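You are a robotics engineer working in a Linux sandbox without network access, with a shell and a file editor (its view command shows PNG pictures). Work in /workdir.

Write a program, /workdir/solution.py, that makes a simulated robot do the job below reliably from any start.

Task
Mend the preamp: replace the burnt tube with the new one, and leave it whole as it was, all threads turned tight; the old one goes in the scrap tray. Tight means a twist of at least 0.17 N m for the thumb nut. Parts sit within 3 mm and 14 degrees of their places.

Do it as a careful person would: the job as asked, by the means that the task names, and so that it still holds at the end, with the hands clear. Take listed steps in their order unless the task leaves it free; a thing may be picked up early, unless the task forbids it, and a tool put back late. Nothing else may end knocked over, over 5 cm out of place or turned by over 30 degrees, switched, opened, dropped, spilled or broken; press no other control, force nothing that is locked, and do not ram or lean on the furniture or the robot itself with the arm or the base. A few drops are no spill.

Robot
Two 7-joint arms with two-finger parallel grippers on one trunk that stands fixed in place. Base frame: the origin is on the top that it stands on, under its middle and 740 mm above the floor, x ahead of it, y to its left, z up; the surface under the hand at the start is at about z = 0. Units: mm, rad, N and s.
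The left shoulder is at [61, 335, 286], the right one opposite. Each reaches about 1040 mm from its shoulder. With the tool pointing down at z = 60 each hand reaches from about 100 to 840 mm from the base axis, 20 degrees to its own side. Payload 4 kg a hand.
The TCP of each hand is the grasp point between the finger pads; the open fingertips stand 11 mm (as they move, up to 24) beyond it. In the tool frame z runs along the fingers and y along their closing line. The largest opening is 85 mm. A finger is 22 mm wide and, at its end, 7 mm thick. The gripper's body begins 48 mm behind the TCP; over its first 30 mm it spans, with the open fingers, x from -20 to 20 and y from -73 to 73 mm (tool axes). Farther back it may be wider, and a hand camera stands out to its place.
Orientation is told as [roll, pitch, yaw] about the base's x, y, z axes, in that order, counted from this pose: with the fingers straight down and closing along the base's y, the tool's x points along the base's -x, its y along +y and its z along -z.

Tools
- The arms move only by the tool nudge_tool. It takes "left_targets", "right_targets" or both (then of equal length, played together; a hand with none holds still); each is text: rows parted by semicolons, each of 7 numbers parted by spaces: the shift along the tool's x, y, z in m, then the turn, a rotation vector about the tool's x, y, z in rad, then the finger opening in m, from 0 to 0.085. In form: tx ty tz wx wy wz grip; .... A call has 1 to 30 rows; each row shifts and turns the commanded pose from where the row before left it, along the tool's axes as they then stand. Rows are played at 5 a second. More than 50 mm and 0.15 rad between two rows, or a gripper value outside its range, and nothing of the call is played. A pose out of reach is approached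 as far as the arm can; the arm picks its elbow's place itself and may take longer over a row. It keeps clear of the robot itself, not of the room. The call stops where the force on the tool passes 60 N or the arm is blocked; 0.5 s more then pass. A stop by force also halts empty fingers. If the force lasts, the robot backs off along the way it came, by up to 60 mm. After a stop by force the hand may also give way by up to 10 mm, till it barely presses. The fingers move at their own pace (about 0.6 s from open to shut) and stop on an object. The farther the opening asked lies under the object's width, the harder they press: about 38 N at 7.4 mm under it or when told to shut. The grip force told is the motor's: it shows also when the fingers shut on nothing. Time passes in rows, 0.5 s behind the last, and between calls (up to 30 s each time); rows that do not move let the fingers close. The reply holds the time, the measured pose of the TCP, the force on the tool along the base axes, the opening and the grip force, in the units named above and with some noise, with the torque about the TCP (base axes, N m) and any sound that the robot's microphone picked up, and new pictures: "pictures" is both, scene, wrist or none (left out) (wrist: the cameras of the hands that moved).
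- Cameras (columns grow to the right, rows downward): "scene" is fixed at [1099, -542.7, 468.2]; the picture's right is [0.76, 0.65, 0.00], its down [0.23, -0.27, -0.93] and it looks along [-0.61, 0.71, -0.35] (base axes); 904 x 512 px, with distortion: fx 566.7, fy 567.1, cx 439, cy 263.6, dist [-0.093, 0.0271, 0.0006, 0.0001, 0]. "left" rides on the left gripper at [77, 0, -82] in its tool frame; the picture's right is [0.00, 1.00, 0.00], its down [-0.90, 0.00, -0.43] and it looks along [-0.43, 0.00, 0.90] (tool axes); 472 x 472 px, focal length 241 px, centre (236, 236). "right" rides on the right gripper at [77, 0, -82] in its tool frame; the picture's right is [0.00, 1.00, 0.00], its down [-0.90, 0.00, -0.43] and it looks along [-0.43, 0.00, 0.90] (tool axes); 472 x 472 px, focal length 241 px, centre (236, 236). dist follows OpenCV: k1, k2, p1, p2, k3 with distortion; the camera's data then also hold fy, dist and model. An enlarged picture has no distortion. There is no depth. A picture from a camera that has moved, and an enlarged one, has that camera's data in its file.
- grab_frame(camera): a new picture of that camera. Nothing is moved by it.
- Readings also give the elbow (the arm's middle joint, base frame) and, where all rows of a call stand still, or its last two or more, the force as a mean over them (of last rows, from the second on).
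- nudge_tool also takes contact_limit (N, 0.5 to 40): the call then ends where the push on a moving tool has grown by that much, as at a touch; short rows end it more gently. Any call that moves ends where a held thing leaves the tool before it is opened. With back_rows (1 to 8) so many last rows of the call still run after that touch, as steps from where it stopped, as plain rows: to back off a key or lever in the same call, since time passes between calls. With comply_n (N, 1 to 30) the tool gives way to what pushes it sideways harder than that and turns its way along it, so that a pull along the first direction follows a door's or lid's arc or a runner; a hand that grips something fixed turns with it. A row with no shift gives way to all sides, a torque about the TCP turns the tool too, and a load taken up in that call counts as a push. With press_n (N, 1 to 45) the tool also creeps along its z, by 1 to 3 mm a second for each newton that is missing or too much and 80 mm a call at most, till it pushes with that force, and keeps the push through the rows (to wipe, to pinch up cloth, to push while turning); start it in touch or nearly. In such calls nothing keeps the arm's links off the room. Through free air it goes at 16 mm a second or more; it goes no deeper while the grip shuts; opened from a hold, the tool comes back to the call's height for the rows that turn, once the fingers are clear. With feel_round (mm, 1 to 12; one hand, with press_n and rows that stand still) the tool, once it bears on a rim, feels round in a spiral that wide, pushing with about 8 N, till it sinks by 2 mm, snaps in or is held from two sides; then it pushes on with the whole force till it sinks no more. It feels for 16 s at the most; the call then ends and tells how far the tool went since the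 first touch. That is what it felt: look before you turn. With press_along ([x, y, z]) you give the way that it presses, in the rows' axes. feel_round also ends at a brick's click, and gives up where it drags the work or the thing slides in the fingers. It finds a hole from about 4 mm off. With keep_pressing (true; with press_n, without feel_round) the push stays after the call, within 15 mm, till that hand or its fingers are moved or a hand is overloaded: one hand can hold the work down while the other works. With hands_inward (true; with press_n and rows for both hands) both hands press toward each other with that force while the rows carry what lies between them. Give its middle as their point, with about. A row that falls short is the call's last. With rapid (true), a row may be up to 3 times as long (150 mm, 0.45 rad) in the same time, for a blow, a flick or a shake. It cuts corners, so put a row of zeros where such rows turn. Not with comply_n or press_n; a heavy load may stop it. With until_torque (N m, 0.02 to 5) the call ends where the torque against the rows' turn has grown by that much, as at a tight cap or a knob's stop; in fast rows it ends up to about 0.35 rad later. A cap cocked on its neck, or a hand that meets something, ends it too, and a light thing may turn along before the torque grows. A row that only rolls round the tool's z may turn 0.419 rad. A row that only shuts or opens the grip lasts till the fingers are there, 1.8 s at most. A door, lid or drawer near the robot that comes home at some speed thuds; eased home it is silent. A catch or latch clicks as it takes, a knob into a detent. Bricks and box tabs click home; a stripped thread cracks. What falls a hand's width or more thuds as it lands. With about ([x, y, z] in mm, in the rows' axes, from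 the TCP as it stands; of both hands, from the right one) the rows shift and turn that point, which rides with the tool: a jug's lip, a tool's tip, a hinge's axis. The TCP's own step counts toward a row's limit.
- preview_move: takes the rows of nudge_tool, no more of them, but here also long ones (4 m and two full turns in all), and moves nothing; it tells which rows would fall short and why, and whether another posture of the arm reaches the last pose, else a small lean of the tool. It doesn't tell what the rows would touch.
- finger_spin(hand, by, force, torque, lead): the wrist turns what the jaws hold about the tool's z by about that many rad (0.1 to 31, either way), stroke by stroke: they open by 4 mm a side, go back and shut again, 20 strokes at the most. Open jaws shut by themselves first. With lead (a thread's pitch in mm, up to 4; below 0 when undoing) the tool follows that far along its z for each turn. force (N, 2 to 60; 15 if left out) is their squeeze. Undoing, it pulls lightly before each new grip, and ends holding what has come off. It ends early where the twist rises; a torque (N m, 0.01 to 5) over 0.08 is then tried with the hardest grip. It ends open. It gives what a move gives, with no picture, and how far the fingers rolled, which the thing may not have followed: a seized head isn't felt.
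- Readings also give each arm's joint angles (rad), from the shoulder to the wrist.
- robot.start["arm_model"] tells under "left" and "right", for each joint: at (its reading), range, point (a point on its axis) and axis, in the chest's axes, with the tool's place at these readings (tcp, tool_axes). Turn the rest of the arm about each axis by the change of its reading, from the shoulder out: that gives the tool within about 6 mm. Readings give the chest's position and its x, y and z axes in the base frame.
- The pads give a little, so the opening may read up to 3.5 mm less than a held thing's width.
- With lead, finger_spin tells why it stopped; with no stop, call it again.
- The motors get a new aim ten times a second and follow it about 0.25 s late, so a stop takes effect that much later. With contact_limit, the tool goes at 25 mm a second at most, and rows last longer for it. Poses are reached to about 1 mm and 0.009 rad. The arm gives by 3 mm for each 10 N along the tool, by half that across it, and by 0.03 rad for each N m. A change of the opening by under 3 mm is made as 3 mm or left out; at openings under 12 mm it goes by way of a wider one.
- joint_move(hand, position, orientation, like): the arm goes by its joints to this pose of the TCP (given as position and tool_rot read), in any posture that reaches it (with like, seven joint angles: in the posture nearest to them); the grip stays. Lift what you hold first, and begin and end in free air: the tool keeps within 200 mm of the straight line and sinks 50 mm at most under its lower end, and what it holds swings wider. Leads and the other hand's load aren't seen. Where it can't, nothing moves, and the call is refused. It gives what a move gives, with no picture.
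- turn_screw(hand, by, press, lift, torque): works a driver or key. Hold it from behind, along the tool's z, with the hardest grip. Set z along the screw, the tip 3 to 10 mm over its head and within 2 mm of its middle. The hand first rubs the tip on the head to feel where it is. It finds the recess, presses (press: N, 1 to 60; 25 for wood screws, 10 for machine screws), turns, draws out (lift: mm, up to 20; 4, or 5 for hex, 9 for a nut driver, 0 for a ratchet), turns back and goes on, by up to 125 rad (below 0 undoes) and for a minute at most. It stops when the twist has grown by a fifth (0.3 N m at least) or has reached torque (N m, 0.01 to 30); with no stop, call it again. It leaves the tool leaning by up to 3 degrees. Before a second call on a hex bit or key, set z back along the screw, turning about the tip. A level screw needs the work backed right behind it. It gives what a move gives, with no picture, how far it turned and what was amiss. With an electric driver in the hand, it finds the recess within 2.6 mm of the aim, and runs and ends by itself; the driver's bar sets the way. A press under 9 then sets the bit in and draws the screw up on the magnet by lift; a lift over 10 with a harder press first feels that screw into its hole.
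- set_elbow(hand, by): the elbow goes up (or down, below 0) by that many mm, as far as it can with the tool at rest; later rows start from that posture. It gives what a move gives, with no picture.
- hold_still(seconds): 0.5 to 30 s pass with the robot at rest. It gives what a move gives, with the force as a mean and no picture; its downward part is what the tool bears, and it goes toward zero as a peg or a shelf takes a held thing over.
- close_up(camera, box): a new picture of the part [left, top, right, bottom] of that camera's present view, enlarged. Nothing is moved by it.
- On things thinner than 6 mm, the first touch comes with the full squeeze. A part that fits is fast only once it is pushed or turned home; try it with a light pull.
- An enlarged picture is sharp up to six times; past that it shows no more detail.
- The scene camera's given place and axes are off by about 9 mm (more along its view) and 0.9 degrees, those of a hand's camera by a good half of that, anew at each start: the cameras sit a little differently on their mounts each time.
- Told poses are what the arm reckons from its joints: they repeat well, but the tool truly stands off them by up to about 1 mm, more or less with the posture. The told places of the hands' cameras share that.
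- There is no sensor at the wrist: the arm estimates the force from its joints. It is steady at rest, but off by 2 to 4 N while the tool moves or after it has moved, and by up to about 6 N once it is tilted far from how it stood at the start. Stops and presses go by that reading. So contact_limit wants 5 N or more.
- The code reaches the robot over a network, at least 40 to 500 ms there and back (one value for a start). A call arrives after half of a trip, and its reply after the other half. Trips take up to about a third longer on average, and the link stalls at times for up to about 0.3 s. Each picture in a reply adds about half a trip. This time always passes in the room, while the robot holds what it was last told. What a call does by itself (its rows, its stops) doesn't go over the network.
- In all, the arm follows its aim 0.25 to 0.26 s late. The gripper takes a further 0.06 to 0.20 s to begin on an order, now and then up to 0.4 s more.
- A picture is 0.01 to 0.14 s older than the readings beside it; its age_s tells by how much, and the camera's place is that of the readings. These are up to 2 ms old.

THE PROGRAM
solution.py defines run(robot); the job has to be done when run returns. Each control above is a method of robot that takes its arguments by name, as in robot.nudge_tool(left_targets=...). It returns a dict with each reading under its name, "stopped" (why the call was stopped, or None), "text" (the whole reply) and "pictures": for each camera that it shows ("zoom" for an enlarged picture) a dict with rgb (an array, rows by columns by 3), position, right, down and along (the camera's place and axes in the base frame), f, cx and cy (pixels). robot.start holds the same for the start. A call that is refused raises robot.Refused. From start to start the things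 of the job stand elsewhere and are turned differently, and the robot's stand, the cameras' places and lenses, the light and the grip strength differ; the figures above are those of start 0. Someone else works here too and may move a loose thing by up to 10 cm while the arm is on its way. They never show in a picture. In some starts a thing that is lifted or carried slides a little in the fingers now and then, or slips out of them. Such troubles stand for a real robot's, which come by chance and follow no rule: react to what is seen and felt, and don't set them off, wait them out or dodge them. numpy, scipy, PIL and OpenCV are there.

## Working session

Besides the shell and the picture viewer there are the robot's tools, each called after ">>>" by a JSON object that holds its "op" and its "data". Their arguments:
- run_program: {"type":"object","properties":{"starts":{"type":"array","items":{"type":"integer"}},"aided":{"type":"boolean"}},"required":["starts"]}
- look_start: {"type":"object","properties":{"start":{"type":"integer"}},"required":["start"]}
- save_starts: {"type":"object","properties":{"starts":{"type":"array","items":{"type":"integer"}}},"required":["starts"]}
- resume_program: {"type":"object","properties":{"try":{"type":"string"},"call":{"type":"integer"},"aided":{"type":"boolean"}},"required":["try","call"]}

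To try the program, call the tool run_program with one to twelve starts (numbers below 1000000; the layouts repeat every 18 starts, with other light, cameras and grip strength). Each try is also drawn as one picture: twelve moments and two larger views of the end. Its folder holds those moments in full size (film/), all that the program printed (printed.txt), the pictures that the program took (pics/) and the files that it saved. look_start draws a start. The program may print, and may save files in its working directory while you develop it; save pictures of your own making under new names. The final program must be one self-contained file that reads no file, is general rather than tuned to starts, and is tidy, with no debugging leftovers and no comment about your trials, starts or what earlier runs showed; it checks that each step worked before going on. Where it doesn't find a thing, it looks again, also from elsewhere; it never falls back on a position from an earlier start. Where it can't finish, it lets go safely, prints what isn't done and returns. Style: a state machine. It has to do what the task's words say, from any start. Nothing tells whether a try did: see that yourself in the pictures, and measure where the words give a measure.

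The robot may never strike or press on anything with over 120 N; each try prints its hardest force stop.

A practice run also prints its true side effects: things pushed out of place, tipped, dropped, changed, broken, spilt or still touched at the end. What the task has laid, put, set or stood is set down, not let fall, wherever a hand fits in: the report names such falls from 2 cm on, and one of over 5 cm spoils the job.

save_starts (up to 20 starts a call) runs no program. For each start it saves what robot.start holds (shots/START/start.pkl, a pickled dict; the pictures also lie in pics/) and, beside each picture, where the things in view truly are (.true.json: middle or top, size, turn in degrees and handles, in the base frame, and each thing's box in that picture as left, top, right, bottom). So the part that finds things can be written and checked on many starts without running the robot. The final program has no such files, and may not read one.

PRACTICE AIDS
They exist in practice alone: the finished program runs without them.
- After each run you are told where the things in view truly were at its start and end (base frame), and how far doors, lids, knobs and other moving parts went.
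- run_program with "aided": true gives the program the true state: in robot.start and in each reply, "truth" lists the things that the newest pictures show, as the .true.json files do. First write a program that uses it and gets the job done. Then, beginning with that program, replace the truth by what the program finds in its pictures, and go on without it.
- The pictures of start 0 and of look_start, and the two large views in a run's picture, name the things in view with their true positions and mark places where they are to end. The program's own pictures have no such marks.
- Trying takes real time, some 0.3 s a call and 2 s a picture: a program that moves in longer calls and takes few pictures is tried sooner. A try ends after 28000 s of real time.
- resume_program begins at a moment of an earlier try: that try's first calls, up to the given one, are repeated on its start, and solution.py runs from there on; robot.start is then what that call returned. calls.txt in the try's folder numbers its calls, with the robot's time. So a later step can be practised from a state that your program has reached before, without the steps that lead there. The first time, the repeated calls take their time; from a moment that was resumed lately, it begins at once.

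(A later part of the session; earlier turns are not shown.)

>>> {"op": "run_program", "data": {"starts": [66,67,68,69,70,71,72,73,74,75,77,83], "aided": true}}

```text
start 66: the program ran to its end; ended at 1067 s after 346 calls; force stops 0; side effects: none; picture: runs/040_start66/film.png
truly, at the start (base frame, mm): tube cage middle [505.0, 60.0, 106.0], turned 90.0 degrees; tube middle [505.0, 35.0, 96.0], turned 90.0 degrees; tube middle [454.0, -102.0, 24.0], turned -58.0 degrees; thumb nut middle [505.0, -34.0, 73.0], turned 90.0 degrees; thumb nut middle [505.0, 154.0, 73.0], turned 90.0 degrees; burnt tube middle [505.0, 85.0, 96.0], turned 90.0 degrees; scrap tray top [510.0, 275.0, 13.0], turned 90.0 degrees; preamp leaflet middle [200.0, 69.0, 133.0], turned 90.0 degrees; tube preamp middle [477.0, 60.0, 61.0], turned 90.0 degrees
truly, at the end (base frame, mm): tube cage middle [505.0, 60.0, 106.0], turned 89.0 degrees; tube middle [505.0, 36.0, 96.0], turned 90.0 degrees; tube middle [505.0, 86.0, 96.0], turned 91.0 degrees; thumb nut middle [505.0, -33.0, 73.0], turned -78.0 degrees; thumb nut middle [505.0, 155.0, 73.0], turned -60.0 degrees; burnt tube middle [509.0, 275.0, 28.0], turned -86.0 degrees; scrap tray top [510.0, 275.0, 13.0], turned 90.0 degrees; scrap tray middle [510.0, 275.0, 20.0], turned 90.0 degrees; teal band shirt middle [301.0, 631.0, 35.0], its own corners (two of the hem, then the upper outer ends) [[241.0, 607.0, 1.0], [292.0, 654.0, 1.0], [407.0, 620.0, 1.0], [326.0, 592.0, 1.0]], the middle of its top edge [317.0, 610.0, 77.0], 17% lying open
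-1/0.40 128.0>105.0 z90.0; -1/0.40 105.0>82.0 z90.1; -1/0.40 82.0>59.0 z90.1; -1/0.40 59.0>37.0 z89.9; -1/0.40 37.0>14.0 z89.8; -1/0.40 -47.0>-65.0 z89.9; T2/0.23 -65.0>-77.0 z89.8; T2/0.02 -77.0>-78.0 z89.3; -1/0.40 130.0>108.0 z89.5; -1/0.40 108.0>85.0 z89.6; -1/0.40 85.0>62.0 z89.8; -1/0.40 62.0>39.0 z89.6; -1/0.40 39.0>16.0 z90.0; T2/0.23 -44.0>-59.0 z89.9; T2/0.02 -59.0>-60.0 z90.0; The preamp is mended.

start 67: the program ran to its end; ended at 1061 s after 360 calls; force stops 0; side effects: none; picture: runs/040_start67/film.png
truly, at the start (base frame, mm): tube cage middle [505.0, 60.0, 106.0], turned 90.0 degrees; tube middle [505.0, 35.0, 96.0], turned 90.0 degrees; tube middle [414.0, -157.0, 24.0], turned -33.0 degrees; thumb nut middle [505.0, -34.0, 73.0], turned 90.0 degrees; thumb nut middle [505.0, 154.0, 73.0], turned 90.0 degrees; burnt tube middle [505.0, 85.0, 96.0], turned 90.0 degrees; scrap tray top [510.0, 275.0, 13.0], turned 90.0 degrees; preamp leaflet middle [200.0, 69.0, 133.0], turned 90.0 degrees; tube preamp middle [477.0, 60.0, 61.0], turned 90.0 degrees; scrap tray middle [510.0, 275.0, 20.0], turned 90.0 degrees; brown work board middle [510.0, 70.0, 13.0], turned 90.0 degrees
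truly, at the end (base frame, mm): tube cage middle [505.0, 60.0, 106.0], turned 90.0 degrees; tube middle [505.0, 36.0, 96.0], turned 90.0 degrees; tube middle [505.0, 86.0, 96.0], turned 88.0 degrees; thumb nut middle [505.0, -33.0, 73.0], turned -76.0 degrees; thumb nut middle [505.0, 155.0, 73.0], turned -62.0 degrees; burnt tube middle [510.0, 275.0, 28.0], turned -86.0 degrees; scrap tray top [510.0, 275.0, 13.0], turned 90.0 degrees; scrap tray middle [510.0, 275.0, 20.0], turned 90.0 degrees; teal band shirt middle [301.0, 631.0, 35.0], its own corners (two of the hem, then the upper outer ends) [[241.0, 607.0, 1.0], [292.0, 654.0, 1.0], [407.0, 620.0, 1.0], [326.0, 592.0, 1.0]], the middle of its top edge [317.0, 610.0, 77.0], 17% lying open
-1/0.40 132.0>110.0 z90.0; -1/0.40 110.0>87.0 z90.1; -1/0.40 87.0>64.0 z90.0; -1/0.40 64.0>41.0 z89.9; -1/0.40 41.0>18.0 z89.8; T2/0.23 -47.0>-63.0 z89.7; T2/0.23 -63.0>-76.0 z89.4; -1/0.40 133.0>111.0 z89.4; -1/0.40 111.0>88.0 z89.4; -1/0.40 88.0>66.0 z89.8; -1/0.40 66.0>43.0 z89.8; -1/0.40 43.0>20.0 z89.7; -1/0.40 -43.0>-64.0 z89.8; T2/0.02 -64.0>-63.0 z89.7; T2/0.02 -63.0>-62.0 z89.8; The preamp is mended.

start 68: the program ran to its end; ended at 1170 s after 406 calls; force stops 0; side effects: none; picture: runs/040_start68/film.png
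truly, at the start (base frame, mm): tube cage middle [555.0, 10.0, 106.0], turned 90.0 degrees; tube middle [555.0, -15.0, 96.0], turned 90.0 degrees; tube middle [504.0, -214.0, 24.0], turned 151.0 degrees; thumb nut middle [555.0, -84.0, 73.0], turned 90.0 degrees; thumb nut middle [555.0, 104.0, 73.0], turned 90.0 degrees; burnt tube middle [555.0, 35.0, 96.0], turned 90.0 degrees; scrap tray top [560.0, 225.0, 13.0], turned 90.0 degrees; preamp leaflet middle [250.0, 20.0, 133.0], turned 90.0 degrees; tube preamp middle [527.0, 10.0, 61.0], turned 90.0 degrees
truly, at the end (base frame, mm): tube cage middle [556.0, 10.0, 106.0], turned 90.0 degrees; tube middle [556.0, -14.0, 96.0], turned 90.0 degrees; tube middle [556.0, 36.0, 96.0], turned 90.0 degrees; thumb nut middle [556.0, -83.0, 73.0], turned -6.0 degrees; thumb nut middle [557.0, 105.0, 73.0], turned -137.0 degrees; burnt tube middle [562.0, 225.0, 28.0], turned -92.0 degrees; scrap tray top [560.0, 225.0, 13.0], turned 90.0 degrees; teal band shirt middle [351.0, 581.0, 35.0], its own corners (two of the hem, then the upper outer ends) [[291.0, 557.0, 1.0], [342.0, 604.0, 1.0], [457.0, 570.0, 1.0], [376.0, 542.0, 1.0]], the middle of its top edge [367.0, 560.0, 77.0], 17% lying open; scrap tray middle [560.0, 225.0, 20.0], turned 90.0 degrees
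-1/0.40 -164.0>174.0 z89.8; -1/0.40 174.0>151.0 z89.7; -1/0.40 151.0>128.0 z89.4; -1/0.40 128.0>105.0 z89.9; -1/0.40 105.0>81.0 z89.8; -1/0.40 22.0>-1.0 z89.2; T2/0.02 -1.0>-8.0 z89.9; T2/0.10 -8.0>-6.0 z89.6; -1/0.40 57.0>34.0 z90.2; -1/0.40 34.0>11.0 z90.0; -1/0.40 11.0>-12.0 z89.9; -1/0.40 -12.0>-36.0 z89.9; -1/0.40 -36.0>-59.0 z89.8; -2/0.40 -113.0>-136.0 z89.7; T2/0.02 -136.0>-138.0 z89.7; T2/0.02 -138.0>-137.0 z89.7; The preamp is mended.

start 69: the program ran to its end; ended at 1048 s after 360 calls; force stops 0; side effects: none; picture: runs/040_start69/film.png
truly, at the start (base frame, mm): tube cage middle [505.0, 10.0, 106.0], turned 90.0 degrees; tube middle [505.0, -15.0, 96.0], turned 90.0 degrees; tube middle [554.0, -276.0, 19.0], turned -85.0 degrees; thumb nut middle [505.0, -84.0, 73.0], turned 90.0 degrees; thumb nut middle [505.0, 104.0, 73.0], turned 90.0 degrees; burnt tube middle [505.0, 35.0, 96.0], turned 90.0 degrees; scrap tray top [510.0, 225.0, 13.0], turned 90.0 degrees; tube preamp middle [477.0, 10.0, 61.0], turned 90.0 degrees; scrap tray middle [510.0, 225.0, 20.0], turned 90.0 degrees; preamp leaflet middle [200.0, 20.0, 133.0], turned 90.0 degrees; brown work board middle [510.0, 20.0, 13.0], turned 90.0 degrees
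truly, at the end (base frame, mm): tube cage middle [506.0, 9.0, 106.0], turned 89.0 degrees; tube middle [506.0, -15.0, 96.0], turned 90.0 degrees; tube middle [506.0, 35.0, 96.0], turned 89.0 degrees; thumb nut middle [505.0, -84.0, 73.0], turned -17.0 degrees; thumb nut middle [506.0, 104.0, 73.0], turned 14.0 degrees; burnt tube middle [510.0, 224.0, 28.0], turned -86.0 degrees; scrap tray top [510.0, 225.0, 13.0], turned 90.0 degrees; teal band shirt middle [301.0, 581.0, 35.0], its own corners (two of the hem, then the upper outer ends) [[241.0, 557.0, 1.0], [291.0, 604.0, 1.0], [407.0, 571.0, 1.0], [325.0, 542.0, 1.0]], the middle of its top edge [317.0, 560.0, 77.0], 17% lying open; scrap tray middle [510.0, 225.0, 20.0], turned 90.0 degrees
-1/0.40 -159.0>178.0 z90.1; -1/0.40 178.0>156.0 z89.9; -1/0.40 156.0>132.0 z90.0; -1/0.40 132.0>110.0 z90.3; -1/0.40 110.0>87.0 z90.0; -1/0.40 26.0>4.0 z89.8; T2/0.02 4.0>-2.0 z89.9; T2/0.23 -2.0>-17.0 z89.9; -1/0.40 -171.0>166.0 z89.2; -1/0.40 166.0>143.0 z89.2; -1/0.40 143.0>120.0 z89.5; -1/0.40 120.0>97.0 z89.2; -1/0.40 97.0>74.0 z89.3; T2/0.02 21.0>15.0 z89.0; T2/0.02 15.0>14.0 z88.9; The preamp is mended.

start 70: the program ran to its end; ended at 1181 s after 363 calls; force stops 0; side effects: none; picture: runs/040_start70/film.png
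truly, at the start (base frame, mm): tube cage middle [555.0, 10.0, 106.0], turned 90.0 degrees; tube middle [555.0, -15.0, 96.0], turned 90.0 degrees; tube middle [473.0, -225.0, 24.0], turned 49.0 degrees; thumb nut middle [555.0, -84.0, 73.0], turned 90.0 degrees; thumb nut middle [555.0, 104.0, 73.0], turned 90.0 degrees; burnt tube middle [555.0, 35.0, 96.0], turned 90.0 degrees; scrap tray top [552.0, 202.0, 13.0], turned -87.0 degrees; scrap tray middle [552.0, 202.0, 20.0], turned -87.0 degrees; preamp leaflet middle [250.0, 20.0, 133.0], turned 90.0 degrees; tube preamp middle [527.0, 10.0, 61.0], turned 90.0 degrees; brown work board middle [560.0, 20.0, 13.0], turned 90.0 degrees
truly, at the end (base frame, mm): tube cage middle [555.0, 11.0, 106.0], turned 89.0 degrees; tube middle [555.0, -15.0, 96.0], turned 90.0 degrees; tube middle [556.0, 35.0, 96.0], turned 90.0 degrees; thumb nut middle [555.0, -84.0, 73.0], turned -75.0 degrees; thumb nut middle [556.0, 104.0, 73.0], turned -129.0 degrees; burnt tube middle [550.0, 201.0, 28.0], turned -84.0 degrees; scrap tray top [552.0, 202.0, 13.0], turned -87.0 degrees; teal band shirt middle [351.0, 581.0, 35.0], its own corners (two of the hem, then the upper outer ends) [[291.0, 557.0, 1.0], [341.0, 604.0, 1.0], [457.0, 571.0, 1.0], [375.0, 542.0, 1.0]], the middle of its top edge [367.0, 560.0, 77.0], 17% lying open; scrap tray middle [552.0, 202.0, 20.0], turned -87.0 degrees
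-1/0.40 129.0>105.0 z90.0; -1/0.40 105.0>82.0 z89.6; -1/0.40 82.0>59.0 z90.0; -1/0.40 59.0>36.0 z89.9; -1/0.40 36.0>13.0 z89.8; -1/0.40 -47.0>-67.0 z89.6; T2/0.02 -67.0>-74.0 z89.7; T2/0.02 -74.0>-75.0 z89.8; -1/0.40 60.0>37.0 z90.2; -1/0.40 37.0>14.0 z89.9; -1/0.40 14.0>-9.0 z90.4; -1/0.40 -9.0>-32.0 z89.7; -1/0.40 -32.0>-55.0 z90.0; T2/0.02 -115.0>-121.0 z90.0; T2/0.17 -121.0>-129.0 z89.8; The preamp is mended.

start 71: the program ran to its end; ended at 1126 s after 345 calls; force stops 0; side effects: none; picture: runs/040_start71/film.png
truly, at the start (base frame, mm): tube cage middle [456.0, 46.0, 106.0], turned 135.0 degrees; tube middle [474.0, 28.0, 96.0], turned 135.0 degrees; tube middle [686.0, -161.0, 15.0], turned -46.0 degrees; thumb nut middle [523.0, -21.0, 73.0], turned 135.0 degrees; thumb nut middle [390.0, 112.0, 73.0], turned 135.0 degrees; burnt tube middle [438.0, 64.0, 96.0], turned 135.0 degrees; scrap tray top [308.0, 202.0, 13.0], turned 135.0 degrees; preamp leaflet middle [234.0, -162.0, 133.0], turned 135.0 degrees; tube preamp middle [436.0, 26.0, 61.0], turned 135.0 degrees; scrap tray middle [308.0, 202.0, 20.0], turned 135.0 degrees; brown work board middle [453.0, 57.0, 13.0], turned 135.0 degrees
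truly, at the end (base frame, mm): tube cage middle [457.0, 46.0, 106.0], turned 135.0 degrees; tube middle [474.0, 29.0, 96.0], turned 135.0 degrees; tube middle [438.0, 64.0, 96.0], turned 136.0 degrees; thumb nut middle [523.0, -20.0, 73.0], turned -103.0 degrees; thumb nut middle [390.0, 113.0, 73.0], turned 34.0 degrees; burnt tube middle [310.0, 195.0, 28.0], turned -43.0 degrees
-1/0.40 -70.0>-92.0 z89.5; T2/0.23 -92.0>-104.0 z90.0; T2/0.02 -104.0>-103.0 z90.0; -1/0.40 -122.0>-144.0 z89.9; -1/0.40 -144.0>-167.0 z89.6; -1/0.40 -167.0>170.0 z90.1; -1/0.40 170.0>147.0 z89.4; -1/0.40 147.0>124.0 z90.2; T2/0.02 59.0>46.0 z89.7; T2/0.02 46.0>34.0 z89.8; The preamp is mended.

start 72: the program ran to its end; ended at 1231 s after 438 calls; force stops 0; side effects: none; picture: runs/040_start72/film.png
truly, at the start (base frame, mm): tube cage middle [555.0, 10.0, 106.0], turned 90.0 degrees; tube middle [555.0, -15.0, 96.0], turned 90.0 degrees; tube middle [584.0, -240.0, 24.0], turned -90.0 degrees; thumb nut middle [555.0, -84.0, 73.0], turned 90.0 degrees; thumb nut middle [555.0, 104.0, 73.0], turned 90.0 degrees; burnt tube middle [555.0, 35.0, 96.0], turned 90.0 degrees; scrap tray top [560.0, 225.0, 13.0], turned 90.0 degrees; preamp leaflet middle [250.0, 20.0, 133.0], turned 90.0 degrees; tube preamp middle [527.0, 10.0, 61.0], turned 90.0 degrees
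truly, at the end (base frame, mm): tube cage middle [556.0, 10.0, 106.0], turned 90.0 degrees; tube middle [555.0, -15.0, 96.0], turned 90.0 degrees; tube middle [555.0, 35.0, 96.0], turned 91.0 degrees; thumb nut middle [555.0, -84.0, 73.0], turned -138.0 degrees; thumb nut middle [556.0, 104.0, 73.0], turned 22.0 degrees; burnt tube middle [564.0, 225.0, 28.0], turned -92.0 degrees; scrap tray top [560.0, 225.0, 13.0], turned 90.0 degrees; teal band shirt middle [351.0, 581.0, 35.0], its own corners (two of the hem, then the upper outer ends) [[291.0, 557.0, 1.0], [342.0, 604.0, 1.0], [457.0, 570.0, 1.0], [376.0, 542.0, 1.0]], the middle of its top edge [367.0, 560.0, 77.0], 17% lying open; scrap tray middle [560.0, 225.0, 20.0], turned 90.0 degrees
take_cage: the cage is no longer where it was seen
refind_cage: the cage is nowhere to be seen
-1/0.40 58.0>35.0 z89.4; -1/0.40 35.0>12.0 z89.9; -1/0.40 12.0>-11.0 z89.9; -1/0.40 -11.0>-34.0 z89.9; -1/0.40 -34.0>-58.0 z89.9; -1/0.40 -114.0>-137.0 z89.2; T2/0.02 -137.0>-139.0 z90.0; T2/0.02 -139.0>-138.0 z89.6; -1/0.40 -142.0>-165.0 z89.6; -1/0.40 -165.0>172.0 z90.0; -1/0.40 172.0>149.0 z89.4; -1/0.40 149.0>127.0 z89.9; -1/0.40 127.0>104.0 z89.9; -1/0.40 43.0>26.0 z89.4; T2/0.02 26.0>22.0 z89.4; T2/0.02 22.0>22.0 z89.6; The preamp is mended.

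start 73: the program ran to its end; ended at 1200 s after 377 calls; force stops 0; side effects: none; picture: runs/040_start73/film.png
truly, at the start (base frame, mm): tube cage middle [555.0, 60.0, 106.0], turned 90.0 degrees; tube middle [555.0, 35.0, 96.0], turned 90.0 degrees; tube middle [599.0, -233.0, 19.0], turned -156.0 degrees; thumb nut middle [555.0, -34.0, 73.0], turned 90.0 degrees; thumb nut middle [555.0, 154.0, 73.0], turned 90.0 degrees; burnt tube middle [555.0, 85.0, 96.0], turned 90.0 degrees; scrap tray top [560.0, 275.0, 13.0], turned 90.0 degrees; scrap tray middle [560.0, 275.0, 20.0], turned 90.0 degrees; tube preamp middle [527.0, 60.0, 61.0], turned 90.0 degrees; preamp leaflet middle [250.0, 70.0, 133.0], turned 90.0 degrees; brown work board middle [560.0, 70.0, 13.0], turned 90.0 degrees
truly, at the end (base frame, mm): tube cage middle [554.0, 59.0, 106.0], turned 89.0 degrees; tube middle [554.0, 35.0, 96.0], turned 90.0 degrees; tube middle [555.0, 85.0, 96.0], turned 88.0 degrees; thumb nut middle [554.0, -34.0, 73.0], turned -19.0 degrees; thumb nut middle [555.0, 154.0, 73.0], turned -59.0 degrees; burnt tube middle [565.0, 276.0, 28.0], turned -92.0 degrees; scrap tray top [559.0, 275.0, 13.0], turned 90.0 degrees; teal band shirt middle [351.0, 631.0, 35.0], its own corners (two of the hem, then the upper outer ends) [[291.0, 607.0, 1.0], [342.0, 654.0, 1.0], [457.0, 620.0, 1.0], [376.0, 592.0, 1.0]], the middle of its top edge [367.0, 610.0, 77.0], 17% lying open; scrap tray middle [559.0, 275.0, 20.0], turned 90.0 degrees
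-1/0.40 -160.0>177.0 z90.1; -1/0.40 177.0>154.0 z90.2; -1/0.40 154.0>131.0 z89.9; -1/0.40 131.0>109.0 z90.3; -1/0.40 109.0>86.0 z89.7; -1/0.40 23.0>0.0 z89.7; T2/0.23 0.0>-19.0 z89.7; T2/0.02 -19.0>-19.0 z89.8; -1/0.40 143.0>119.0 z90.1; -1/0.40 119.0>96.0 z90.2; -1/0.40 96.0>73.0 z89.7; -1/0.40 73.0>50.0 z89.8; -1/0.40 50.0>28.0 z89.4; -2/0.40 -34.0>-53.0 z89.7; T2/0.17 -53.0>-53.0 z89.9; T2/0.26 -53.0>-59.0 z90.0; The preamp is mended.

start 74: the program ran to its end; ended at 1948 s after 1119 calls; force stops 0; side effects: none; picture: runs/040_start74/film.png
truly, at the start (base frame, mm): tube cage middle [555.0, 10.0, 106.0], turned 90.0 degrees; tube middle [555.0, -15.0, 96.0], turned 90.0 degrees; tube middle [522.0, -169.0, 24.0], turned -12.0 degrees; thumb nut middle [555.0, -84.0, 73.0], turned 90.0 degrees; thumb nut middle [555.0, 104.0, 73.0], turned 90.0 degrees; burnt tube middle [555.0, 35.0, 96.0], turned 90.0 degrees; scrap tray top [560.0, 225.0, 13.0], turned 90.0 degrees; preamp leaflet middle [250.0, 20.0, 133.0], turned 90.0 degrees; tube preamp middle [527.0, 10.0, 61.0], turned 90.0 degrees
truly, at the end (base frame, mm): tube cage middle [555.0, 10.0, 106.0], turned 90.0 degrees; tube middle [555.0, -15.0, 96.0], turned 90.0 degrees; tube middle [461.0, -185.0, 24.0], turned 169.0 degrees; thumb nut middle [555.0, -84.0, 73.0], turned 90.0 degrees; thumb nut middle [555.0, 104.0, 73.0], turned 90.0 degrees; burnt tube middle [555.0, 35.0, 96.0], turned 90.0 degrees; scrap tray top [560.0, 225.0, 13.0], turned 90.0 degrees; teal band shirt middle [351.0, 581.0, 35.0], its own corners (two of the hem, then the upper outer ends) [[291.0, 557.0, 1.0], [342.0, 604.0, 1.0], [457.0, 570.0, 1.0], [376.0, 542.0, 1.0]], the middle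 of its top edge [367.0, 560.0, 77.0], 17% lying open; scrap tray middle [560.0, 225.0, 20.0], turned 90.0 degrees
Not done: the burnt tube is plugged, not scrapped; the new tube is loose, not plugged.

start 75: the program ran to its end; ended at 1012 s after 351 calls; force stops 0; side effects: none; picture: runs/040_start75/film.png
truly, at the start (base frame, mm): tube cage middle [555.0, 10.0, 106.0], turned 90.0 degrees; tube middle [555.0, -15.0, 96.0], turned 90.0 degrees; tube middle [463.0, -213.0, 24.0], turned -141.0 degrees; thumb nut middle [555.0, -84.0, 73.0], turned 90.0 degrees; thumb nut middle [555.0, 104.0, 73.0], turned 90.0 degrees; burnt tube middle [555.0, 35.0, 96.0], turned 90.0 degrees; scrap tray top [560.0, 225.0, 13.0], turned 90.0 degrees; preamp leaflet middle [250.0, 20.0, 133.0], turned 90.0 degrees; tube preamp middle [527.0, 10.0, 61.0], turned 90.0 degrees; brown work board middle [560.0, 20.0, 13.0], turned 90.0 degrees; scrap tray middle [560.0, 225.0, 20.0], turned 90.0 degrees
truly, at the end (base frame, mm): tube cage middle [555.0, 11.0, 106.0], turned 89.0 degrees; tube middle [555.0, -15.0, 96.0], turned 90.0 degrees; tube middle [555.0, 35.0, 96.0], turned 90.0 degrees; thumb nut middle [555.0, -84.0, 73.0], turned -78.0 degrees; thumb nut middle [555.0, 104.0, 73.0], turned 90.0 degrees; burnt tube middle [560.0, 225.0, 28.0], turned -93.0 degrees; scrap tray top [560.0, 225.0, 13.0], turned 90.0 degrees; teal band shirt middle [351.0, 581.0, 35.0], its own corners (two of the hem, then the upper outer ends) [[291.0, 557.0, 1.0], [341.0, 604.0, 1.0], [457.0, 571.0, 1.0], [375.0, 542.0, 1.0]], the middle of its top edge [367.0, 560.0, 77.0], 17% lying open; scrap tray middle [560.0, 225.0, 20.0], turned 90.0 degrees
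-1/0.40 126.0>103.0 z90.5; -1/0.40 103.0>80.0 z90.5; -1/0.40 80.0>57.0 z90.6; -1/0.40 57.0>34.0 z90.1; -1/0.40 34.0>11.0 z90.4; -1/0.40 -48.0>-67.0 z89.8; T2/0.23 -67.0>-76.0 z90.0; T2/0.02 -76.0>-78.0 z90.4; T2/0.23 101.0>89.0 z88.9; T2/0.02 89.0>90.0 z88.8; The preamp is mended.

start 77: the program ran to its end; ended at 1025 s after 346 calls; force stops 0; side effects: none; picture: runs/040_start77/film.png
truly, at the start (base frame, mm): tube cage middle [456.0, 46.0, 106.0], turned 135.0 degrees; tube middle [474.0, 28.0, 96.0], turned 135.0 degrees; tube middle [731.0, -155.0, 15.0], turned 170.0 degrees; thumb nut middle [523.0, -21.0, 73.0], turned 135.0 degrees; thumb nut middle [390.0, 112.0, 73.0], turned 135.0 degrees; burnt tube middle [438.0, 64.0, 96.0], turned 135.0 degrees; scrap tray top [308.0, 202.0, 13.0], turned 135.0 degrees; preamp leaflet middle [234.0, -162.0, 133.0], turned 135.0 degrees; tube preamp middle [436.0, 26.0, 61.0], turned 135.0 degrees; scrap tray middle [308.0, 202.0, 20.0], turned 135.0 degrees; brown work board middle [453.0, 57.0, 13.0], turned 135.0 degrees
truly, at the end (base frame, mm): tube cage middle [457.0, 46.0, 106.0], turned 135.0 degrees; tube middle [473.0, 29.0, 96.0], turned 135.0 degrees; tube middle [438.0, 64.0, 96.0], turned 136.0 degrees; thumb nut middle [522.0, -20.0, 73.0], turned 32.0 degrees; thumb nut middle [389.0, 113.0, 73.0], turned 59.0 degrees; burnt tube middle [306.0, 201.0, 28.0], turned -43.0 degrees; scrap tray top [307.0, 201.0, 13.0], turned 135.0 degrees
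-1/0.40 67.0>45.0 z90.0; T2/0.23 45.0>31.0 z90.2; T2/0.02 31.0>31.0 z89.9; -1/0.40 -119.0>-142.0 z89.9; -1/0.40 -142.0>-165.0 z89.8; -1/0.40 -165.0>172.0 z89.5; -1/0.40 172.0>149.0 z90.0; -1/0.40 149.0>127.0 z89.9; T2/0.02 66.0>60.0 z89.5; T2/0.02 60.0>59.0 z89.4; The preamp is mended.

start 83: the program ran to its end; ended at 1176 s after 363 calls; force stops 0; side effects: none; picture: runs/040_start83/film.png
truly, at the start (base frame, mm): tube cage middle [456.0, 46.0, 106.0], turned 135.0 degrees; tube middle [474.0, 28.0, 96.0], turned 135.0 degrees; tube middle [643.0, -178.0, 15.0], turned -122.0 degrees; thumb nut middle [523.0, -21.0, 73.0], turned 135.0 degrees; thumb nut middle [390.0, 112.0, 73.0], turned 135.0 degrees; burnt tube middle [438.0, 64.0, 96.0], turned 135.0 degrees; scrap tray top [308.0, 202.0, 13.0], turned 135.0 degrees; tube preamp middle [436.0, 26.0, 61.0], turned 135.0 degrees; scrap tray middle [308.0, 202.0, 20.0], turned 135.0 degrees; preamp leaflet middle [234.0, -162.0, 133.0], turned 135.0 degrees; brown work board middle [453.0, 57.0, 13.0], turned 135.0 degrees
truly, at the end (base frame, mm): tube cage middle [457.0, 46.0, 106.0], turned 135.0 degrees; tube middle [473.0, 29.0, 96.0], turned 135.0 degrees; tube middle [438.0, 64.0, 96.0], turned 136.0 degrees; thumb nut middle [522.0, -20.0, 73.0], turned -32.0 degrees; thumb nut middle [389.0, 113.0, 73.0], turned 59.0 degrees; burnt tube middle [305.0, 200.0, 28.0], turned -42.0 degrees; scrap tray top [307.0, 201.0, 13.0], turned 135.0 degrees
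-1/0.40 -2.0>-22.0 z89.2; T2/0.10 -22.0>-32.0 z89.2; T2/0.02 -32.0>-32.0 z89.3; -1/0.40 -117.0>-140.0 z89.9; -1/0.40 -140.0>-163.0 z89.8; -1/0.40 -163.0>175.0 z89.4; -1/0.40 175.0>152.0 z89.6; -1/0.40 152.0>129.0 z89.5; T2/0.02 69.0>59.0 z90.0; T2/0.02 59.0>59.0 z89.8; The preamp is mended.
```

```bash
cd /workdir; ls runs | tail -20; head -c 6000 runs/040_start74/log.txt; wc -l dev/*.py | tail -30
```

```text
032_start60
033_start65
034_start59
035_start59
036_start59
037_start59
038_start14
039_start14
040_start66
040_start67
040_start68
040_start69
040_start70
040_start71
040_start72
040_start73
040_start74
040_start75
040_start77
040_start83
c0 t0 survey
   fit001 v003 calibrate 0.92 [-0.85  2.43  4.77  0.24 -0.02 -0.03 -4.16 -0.06  0.42]
   fit002 v006 calibrate 0.93 [ 4.79 -4.24 -7.3  -0.34  0.    0.03 -0.07 -0.81 -0.83]
   fit003 v004 recognise:tube_holder 0.91 [ 1.1 -2.6  0. ] [ 0.   0.  -0.4] 
   fit004 v001 recognise:scrap_tray 0.72 [-2.9  1.6  0. ] [0.  0.  0.2] 
c20 t44 fetch_new_tube
   fit005 v008 recognise:new_tube 0.69 [-1.9 -0.6  1.1] [ 0.1 -2.5  0. ] 
   fit006 v009 pick_up:new_tube 0.84 [-0.68  0.67  0.47  0.11 -0.31]
   fit007 v009 pick_up:new_tube 0.77 [ 0.   -0.11 -0.27 -0.01  0.52]
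c34 t68 set_down right
   fit008 v010 see_load:new_tube 0.70 [-0.6  0.2  0.3] [-0.1  1.1 -0. ] 
   c39 right [ 460.4 -207.4   33.1] [0.9 0.1 0.9] 30.4  stopped in row 10 (right hand): touch
c41 t85 fetch_new_tube
   fit009 v012 recognise:new_tube 0.78 [-1.5 -1.8  0.6] [-1.3 -1.9  0. ] 
   fit010 v013 pick_up:new_tube 0.79 [-0.54 -0.11  0.65 -1.09 -2.02]
   fit011 v013 pick_up:new_tube 0.76 [ 0.62  0.16 -0.61  0.49  1.97]
c55 t108 set_down right
   fit012 v014 see_load:new_tube 0.77 [-0.2  0.1  0.6] [-0.   0.5  0.2] 
   c60 right [ 460.3 -175.7   33.5] [-0.2  0.4  0.4] 26.9  stopped in row 10 (right hand): touch
c62 t118 fetch_new_tube
   fit013 v016 recognise:new_tube 0.77 [-1.7 -2.   2.4] [-0.3 -1.9  0. ] 
   fit014 v017 pick_up:new_tube 0.78 [-0.73  0.12  0.99 -1.1  -1.64]
   fit015 v017 pick_up:new_tube 0.68 [ 0.95  0.16 -0.79  0.54  2.27]
c72 t137 set_down right
   fit016 v018 see_load:new_tube 0.81 [-0.4  0.1  1.6] [-0.1  1.8  0.1] 
   c76 right [ 459.4 -175.1   34.7] [0.3 1.  1.4] 26.9  stopped in row 10 (right hand): touch
c79 t148 fetch_new_tube
   fit017 v020 recognise:new_tube 0.77 [-1.4 -1.6  0.7] [-0.4 -1.8  0. ] 
   fit018 v021 pick_up:new_tube 0.74 [-0.69  0.13  1.13 -1.05 -1.92]
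   fit019 v021 pick_up:new_tube 0.68 [ 1.51  0.28 -1.28  0.26  0.28]
c92 t170 set_down right
   fit020 v022 see_load:new_tube 0.78 [-0.7  0.3  1. ] [-0.1  0.4  0.3] 
   c96 right [ 460.8 -174.1   34.6] [1.3 0.5 2.3] 26.9  stopped in row 10 (right hand): touch
c98 t179 fetch_new_tube
   fit021 v024 recognise:new_tube 0.76 [-1.7 -1.1  3.8] [-0.5 -2.   0. ] 
   fit022 v025 pick_up:new_tube 0.80 [-0.54 -0.14  1.04 -0.81 -1.95]
   fit023 v025 pick_up:new_tube 0.72 [ 1.05  0.19 -0.97  0.35  1.7 ]
c110 t201 set_down right
   fit024 v026 see_load:new_tube 0.76 [-0.7  0.1  0.9] [-0.   0.2  0.1] 
   c116 right [ 459.8 -174.8   33.6] [-0.2  1.1  1.2] 26.9  stopped in row 10 (right hand): touch
c118 t212 fetch_new_tube
   fit025 v028 recognise:new_tube 0.79 [-1.5 -2.1  2.2] [ 0.4 -1.9  0. ] 
   fit026 v029 pick_up:new_tube 0.74 [-0.58  0.01  1.12 -1.44 -2.05]
   fit027 v029 pick_up:new_tube 0.70 [ 1.26  0.13 -1.2   0.12  0.28]
c129 t233 set_down right
   fit028 v030 see_load:new_tube 0.81 [-0.4  0.4  0.5] [-0.2  0.1  0.5] 
   c135 right [ 459.7 -175.9   35.2] [ 1.  -0.3  2.6] 26.9  stopped in row 10 (right hand): touch
c137 t244 fetch_new_tube
   fit029 v032 recognise:new_tube 0.74 [-1.6 -1.3  3.4] [-0.2 -2.   0. ] 
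   fit030 v033 pick_up:new_tube 0.76 [-0.75  0.01  0.84 -1.49 -1.63]
   fit031 v033 pick_up:new_tube 0.67 [ 1.03  0.19 -0.84  0.32  1.12]
c147 t264 set_down right
   fit032 v034 see_load:new_tube 0.80 [-0.6  0.2 -0.6] [-0.1 -1.3  0.2] 
   c152 right [ 460.  -175.3   33.5] [-0.3  0.4  2.4] 26.9  stopped in row 10 (right hand): touch
c154 t274 fetch_new_tube
   fit033 v036 recognise:new_tube 0.78 [-1.5 -1.3 -0. ] [ 0.5 -1.8  0. ] 
   fit034 v037 pick_up:new_tube 0.79 [-0.51 -0.14  0.91 -1.07 -2.13]
   fit035 v037 pick_up:new_tube 0.75 [ 0.95  0.23 -1.03  0.21  0.8 ]
c168 t297 set_down right
   fit036 v038 see_load:new_tube 0.78 [-0.4  0.3  0.7] [-0.2  0.8  0.4] 
   c172 right [ 459.6 -175.5   34.8] [0.4 0.2 1.4] 26.5  stopped in row 10 (right hand): touch
c174 t306 fetch_new_tube
   fit037 v040 recognise:new_tube 0.76 [-1.4 -1.   0.4] [-0.5 -1.7  0. ] 
   fit038 v041 pick_up:new_tube 0.80 [-0.64 -0.13  0.93 -1.04 -1.91]
   fit039 v041 pick_up:new_tube 0.70 [ 0.94  0.2  -0.8   0.54  2.07]
c186 t328 set_down right
   fit040 v042 see_load:new_tube 0.80 [-0.3  0.1  1.6] [-0.1  2.8  0.2] 
   c190 right [ 459.9 -176.5   35.5] [1.3 0.1 2.4] 26.9  stopped in row 10 (right hand): touch
c192 t337 fetch_new_tube
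   fit041 v044 recognise:new_tube 0.76 [-1.6 -1.1  3.2] [ 0.5 -1.8  0. ] 
   fit042 v045 pick_up:new_tube 0.79 [-0.88 -0.31  0.82 -1.39 -1.57]
   fit043 v045 pick_up:new_tube 0.72 [ 0.76  0.25 -0.58  0.68  2.45]
c203 t358 set_down right
   fit044 v046 see_load:new_tube 0.82 [0.1 0.3 1.2] [-0.2  3.1  0.4] 
   c207 right [ 459.8 -175.    35.3] [-1.6 -1.1  1.7] 26.9  stopped in row 10 (right hand): touch
c209 t367 fetch_new_tube
   fit045 v048 recognise:new_tube 0.76 [-1.4 -1.3  0.5] [-0.3 -1.6  0. ] 
   fit046 v049 pick_up:new_tube 0.78 [-0.79 -0.01  0.72 -1.07 -1.77]
   fit047 v049 pick_up:new_tube 0.72 [ 1.1   0.12 -0.91  0.08  0.19]
c219 t387 set_down right
   fit048 v050 see_load:new_tube 0.75 [-0.6  0.1  0.1] [-0.1 -0.8  0.2] 
   c223 right [ 459.3 -175.2   34.2] [-0.5 -0.4  2.2] 26.5  stopped in row 10 (right hand): touch
c225 t398 fetch_new_tube
   fit049 v052 recognise:new_tube 0.75 [-1.6 -1.5  5.1] [ 0.6 -2.   0. ] 
   fit050 v053 pick_up:new_tube 0.79 [-0.65  0.22  1.   -1.11 -1.72]
   fit051 v053 pick_up:new_tube 0.73 [ 1.22  0.09 -1.08 -0.01  0.55]
c239 t423 set_down right
   fit052 v054 see_load:new_tube 0.85 [-0.7  0.   0.9] [-0.   0.9 -0. ] 
   c243 right [ 460.  -175.4   34.1] [-1.7  0.2  1.6] 26.9  stopped in row 10 (right hand): touch
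c245 t432 fetch_new_tube
   fit053 v056 recognise:new_tube 0.78 [-1.4 -0.7 -0.1] [-0.4 -1.6  0. ] 
   fit054 v057 pick_up:new_tube 0.76 [-0.57  0.01  0.65 -0.85 -2.16]
   fit055 v057 pick_up:new_tube 0.70 [ 0.59  0.2  -0.62  0.52  2.23]
c260 t456 set_down right
   fit056 v058 see_load:new_tube 0.79 [-0.2  0.4  0.5] [-0.2  1.7  0.7] 
   c265 right [ 460.3 -175.3   34. ] [-0.4  0.1  2.1] 26.5  stopped in row 10 (right hand): touch
c267 t466 fetch_new_tube
   fit057 v060 recognise:new_tube 0.77 [-1.6     20 dev/held.py
   108 dev/hooks.py
   640 dev/job.py
    52 dev/lab.py
   153 dev/motion.py
   153 dev/motion_old.py
     1 dev/p0.py
    13 dev/sheet.py
    10 dev/summ.py
     9 dev/t1.py
    15 dev/t10.py
     3 dev/t11.py
    23 dev/t12.py
     8 dev/t13.py
    25 dev/t14.py
     7 dev/t15.py
    20 dev/t16.py
    13 dev/t17.py
    18 dev/t18.py
     6 dev/t2.py
    33 dev/t3.py
    26 dev/t4.py
    22 dev/t5.py
    16 dev/t6.py
     9 dev/t7.py
    13 dev/t8.py
    16 dev/t9.py
   303 dev/things.py
   273 dev/vision.py
  3321 total
```

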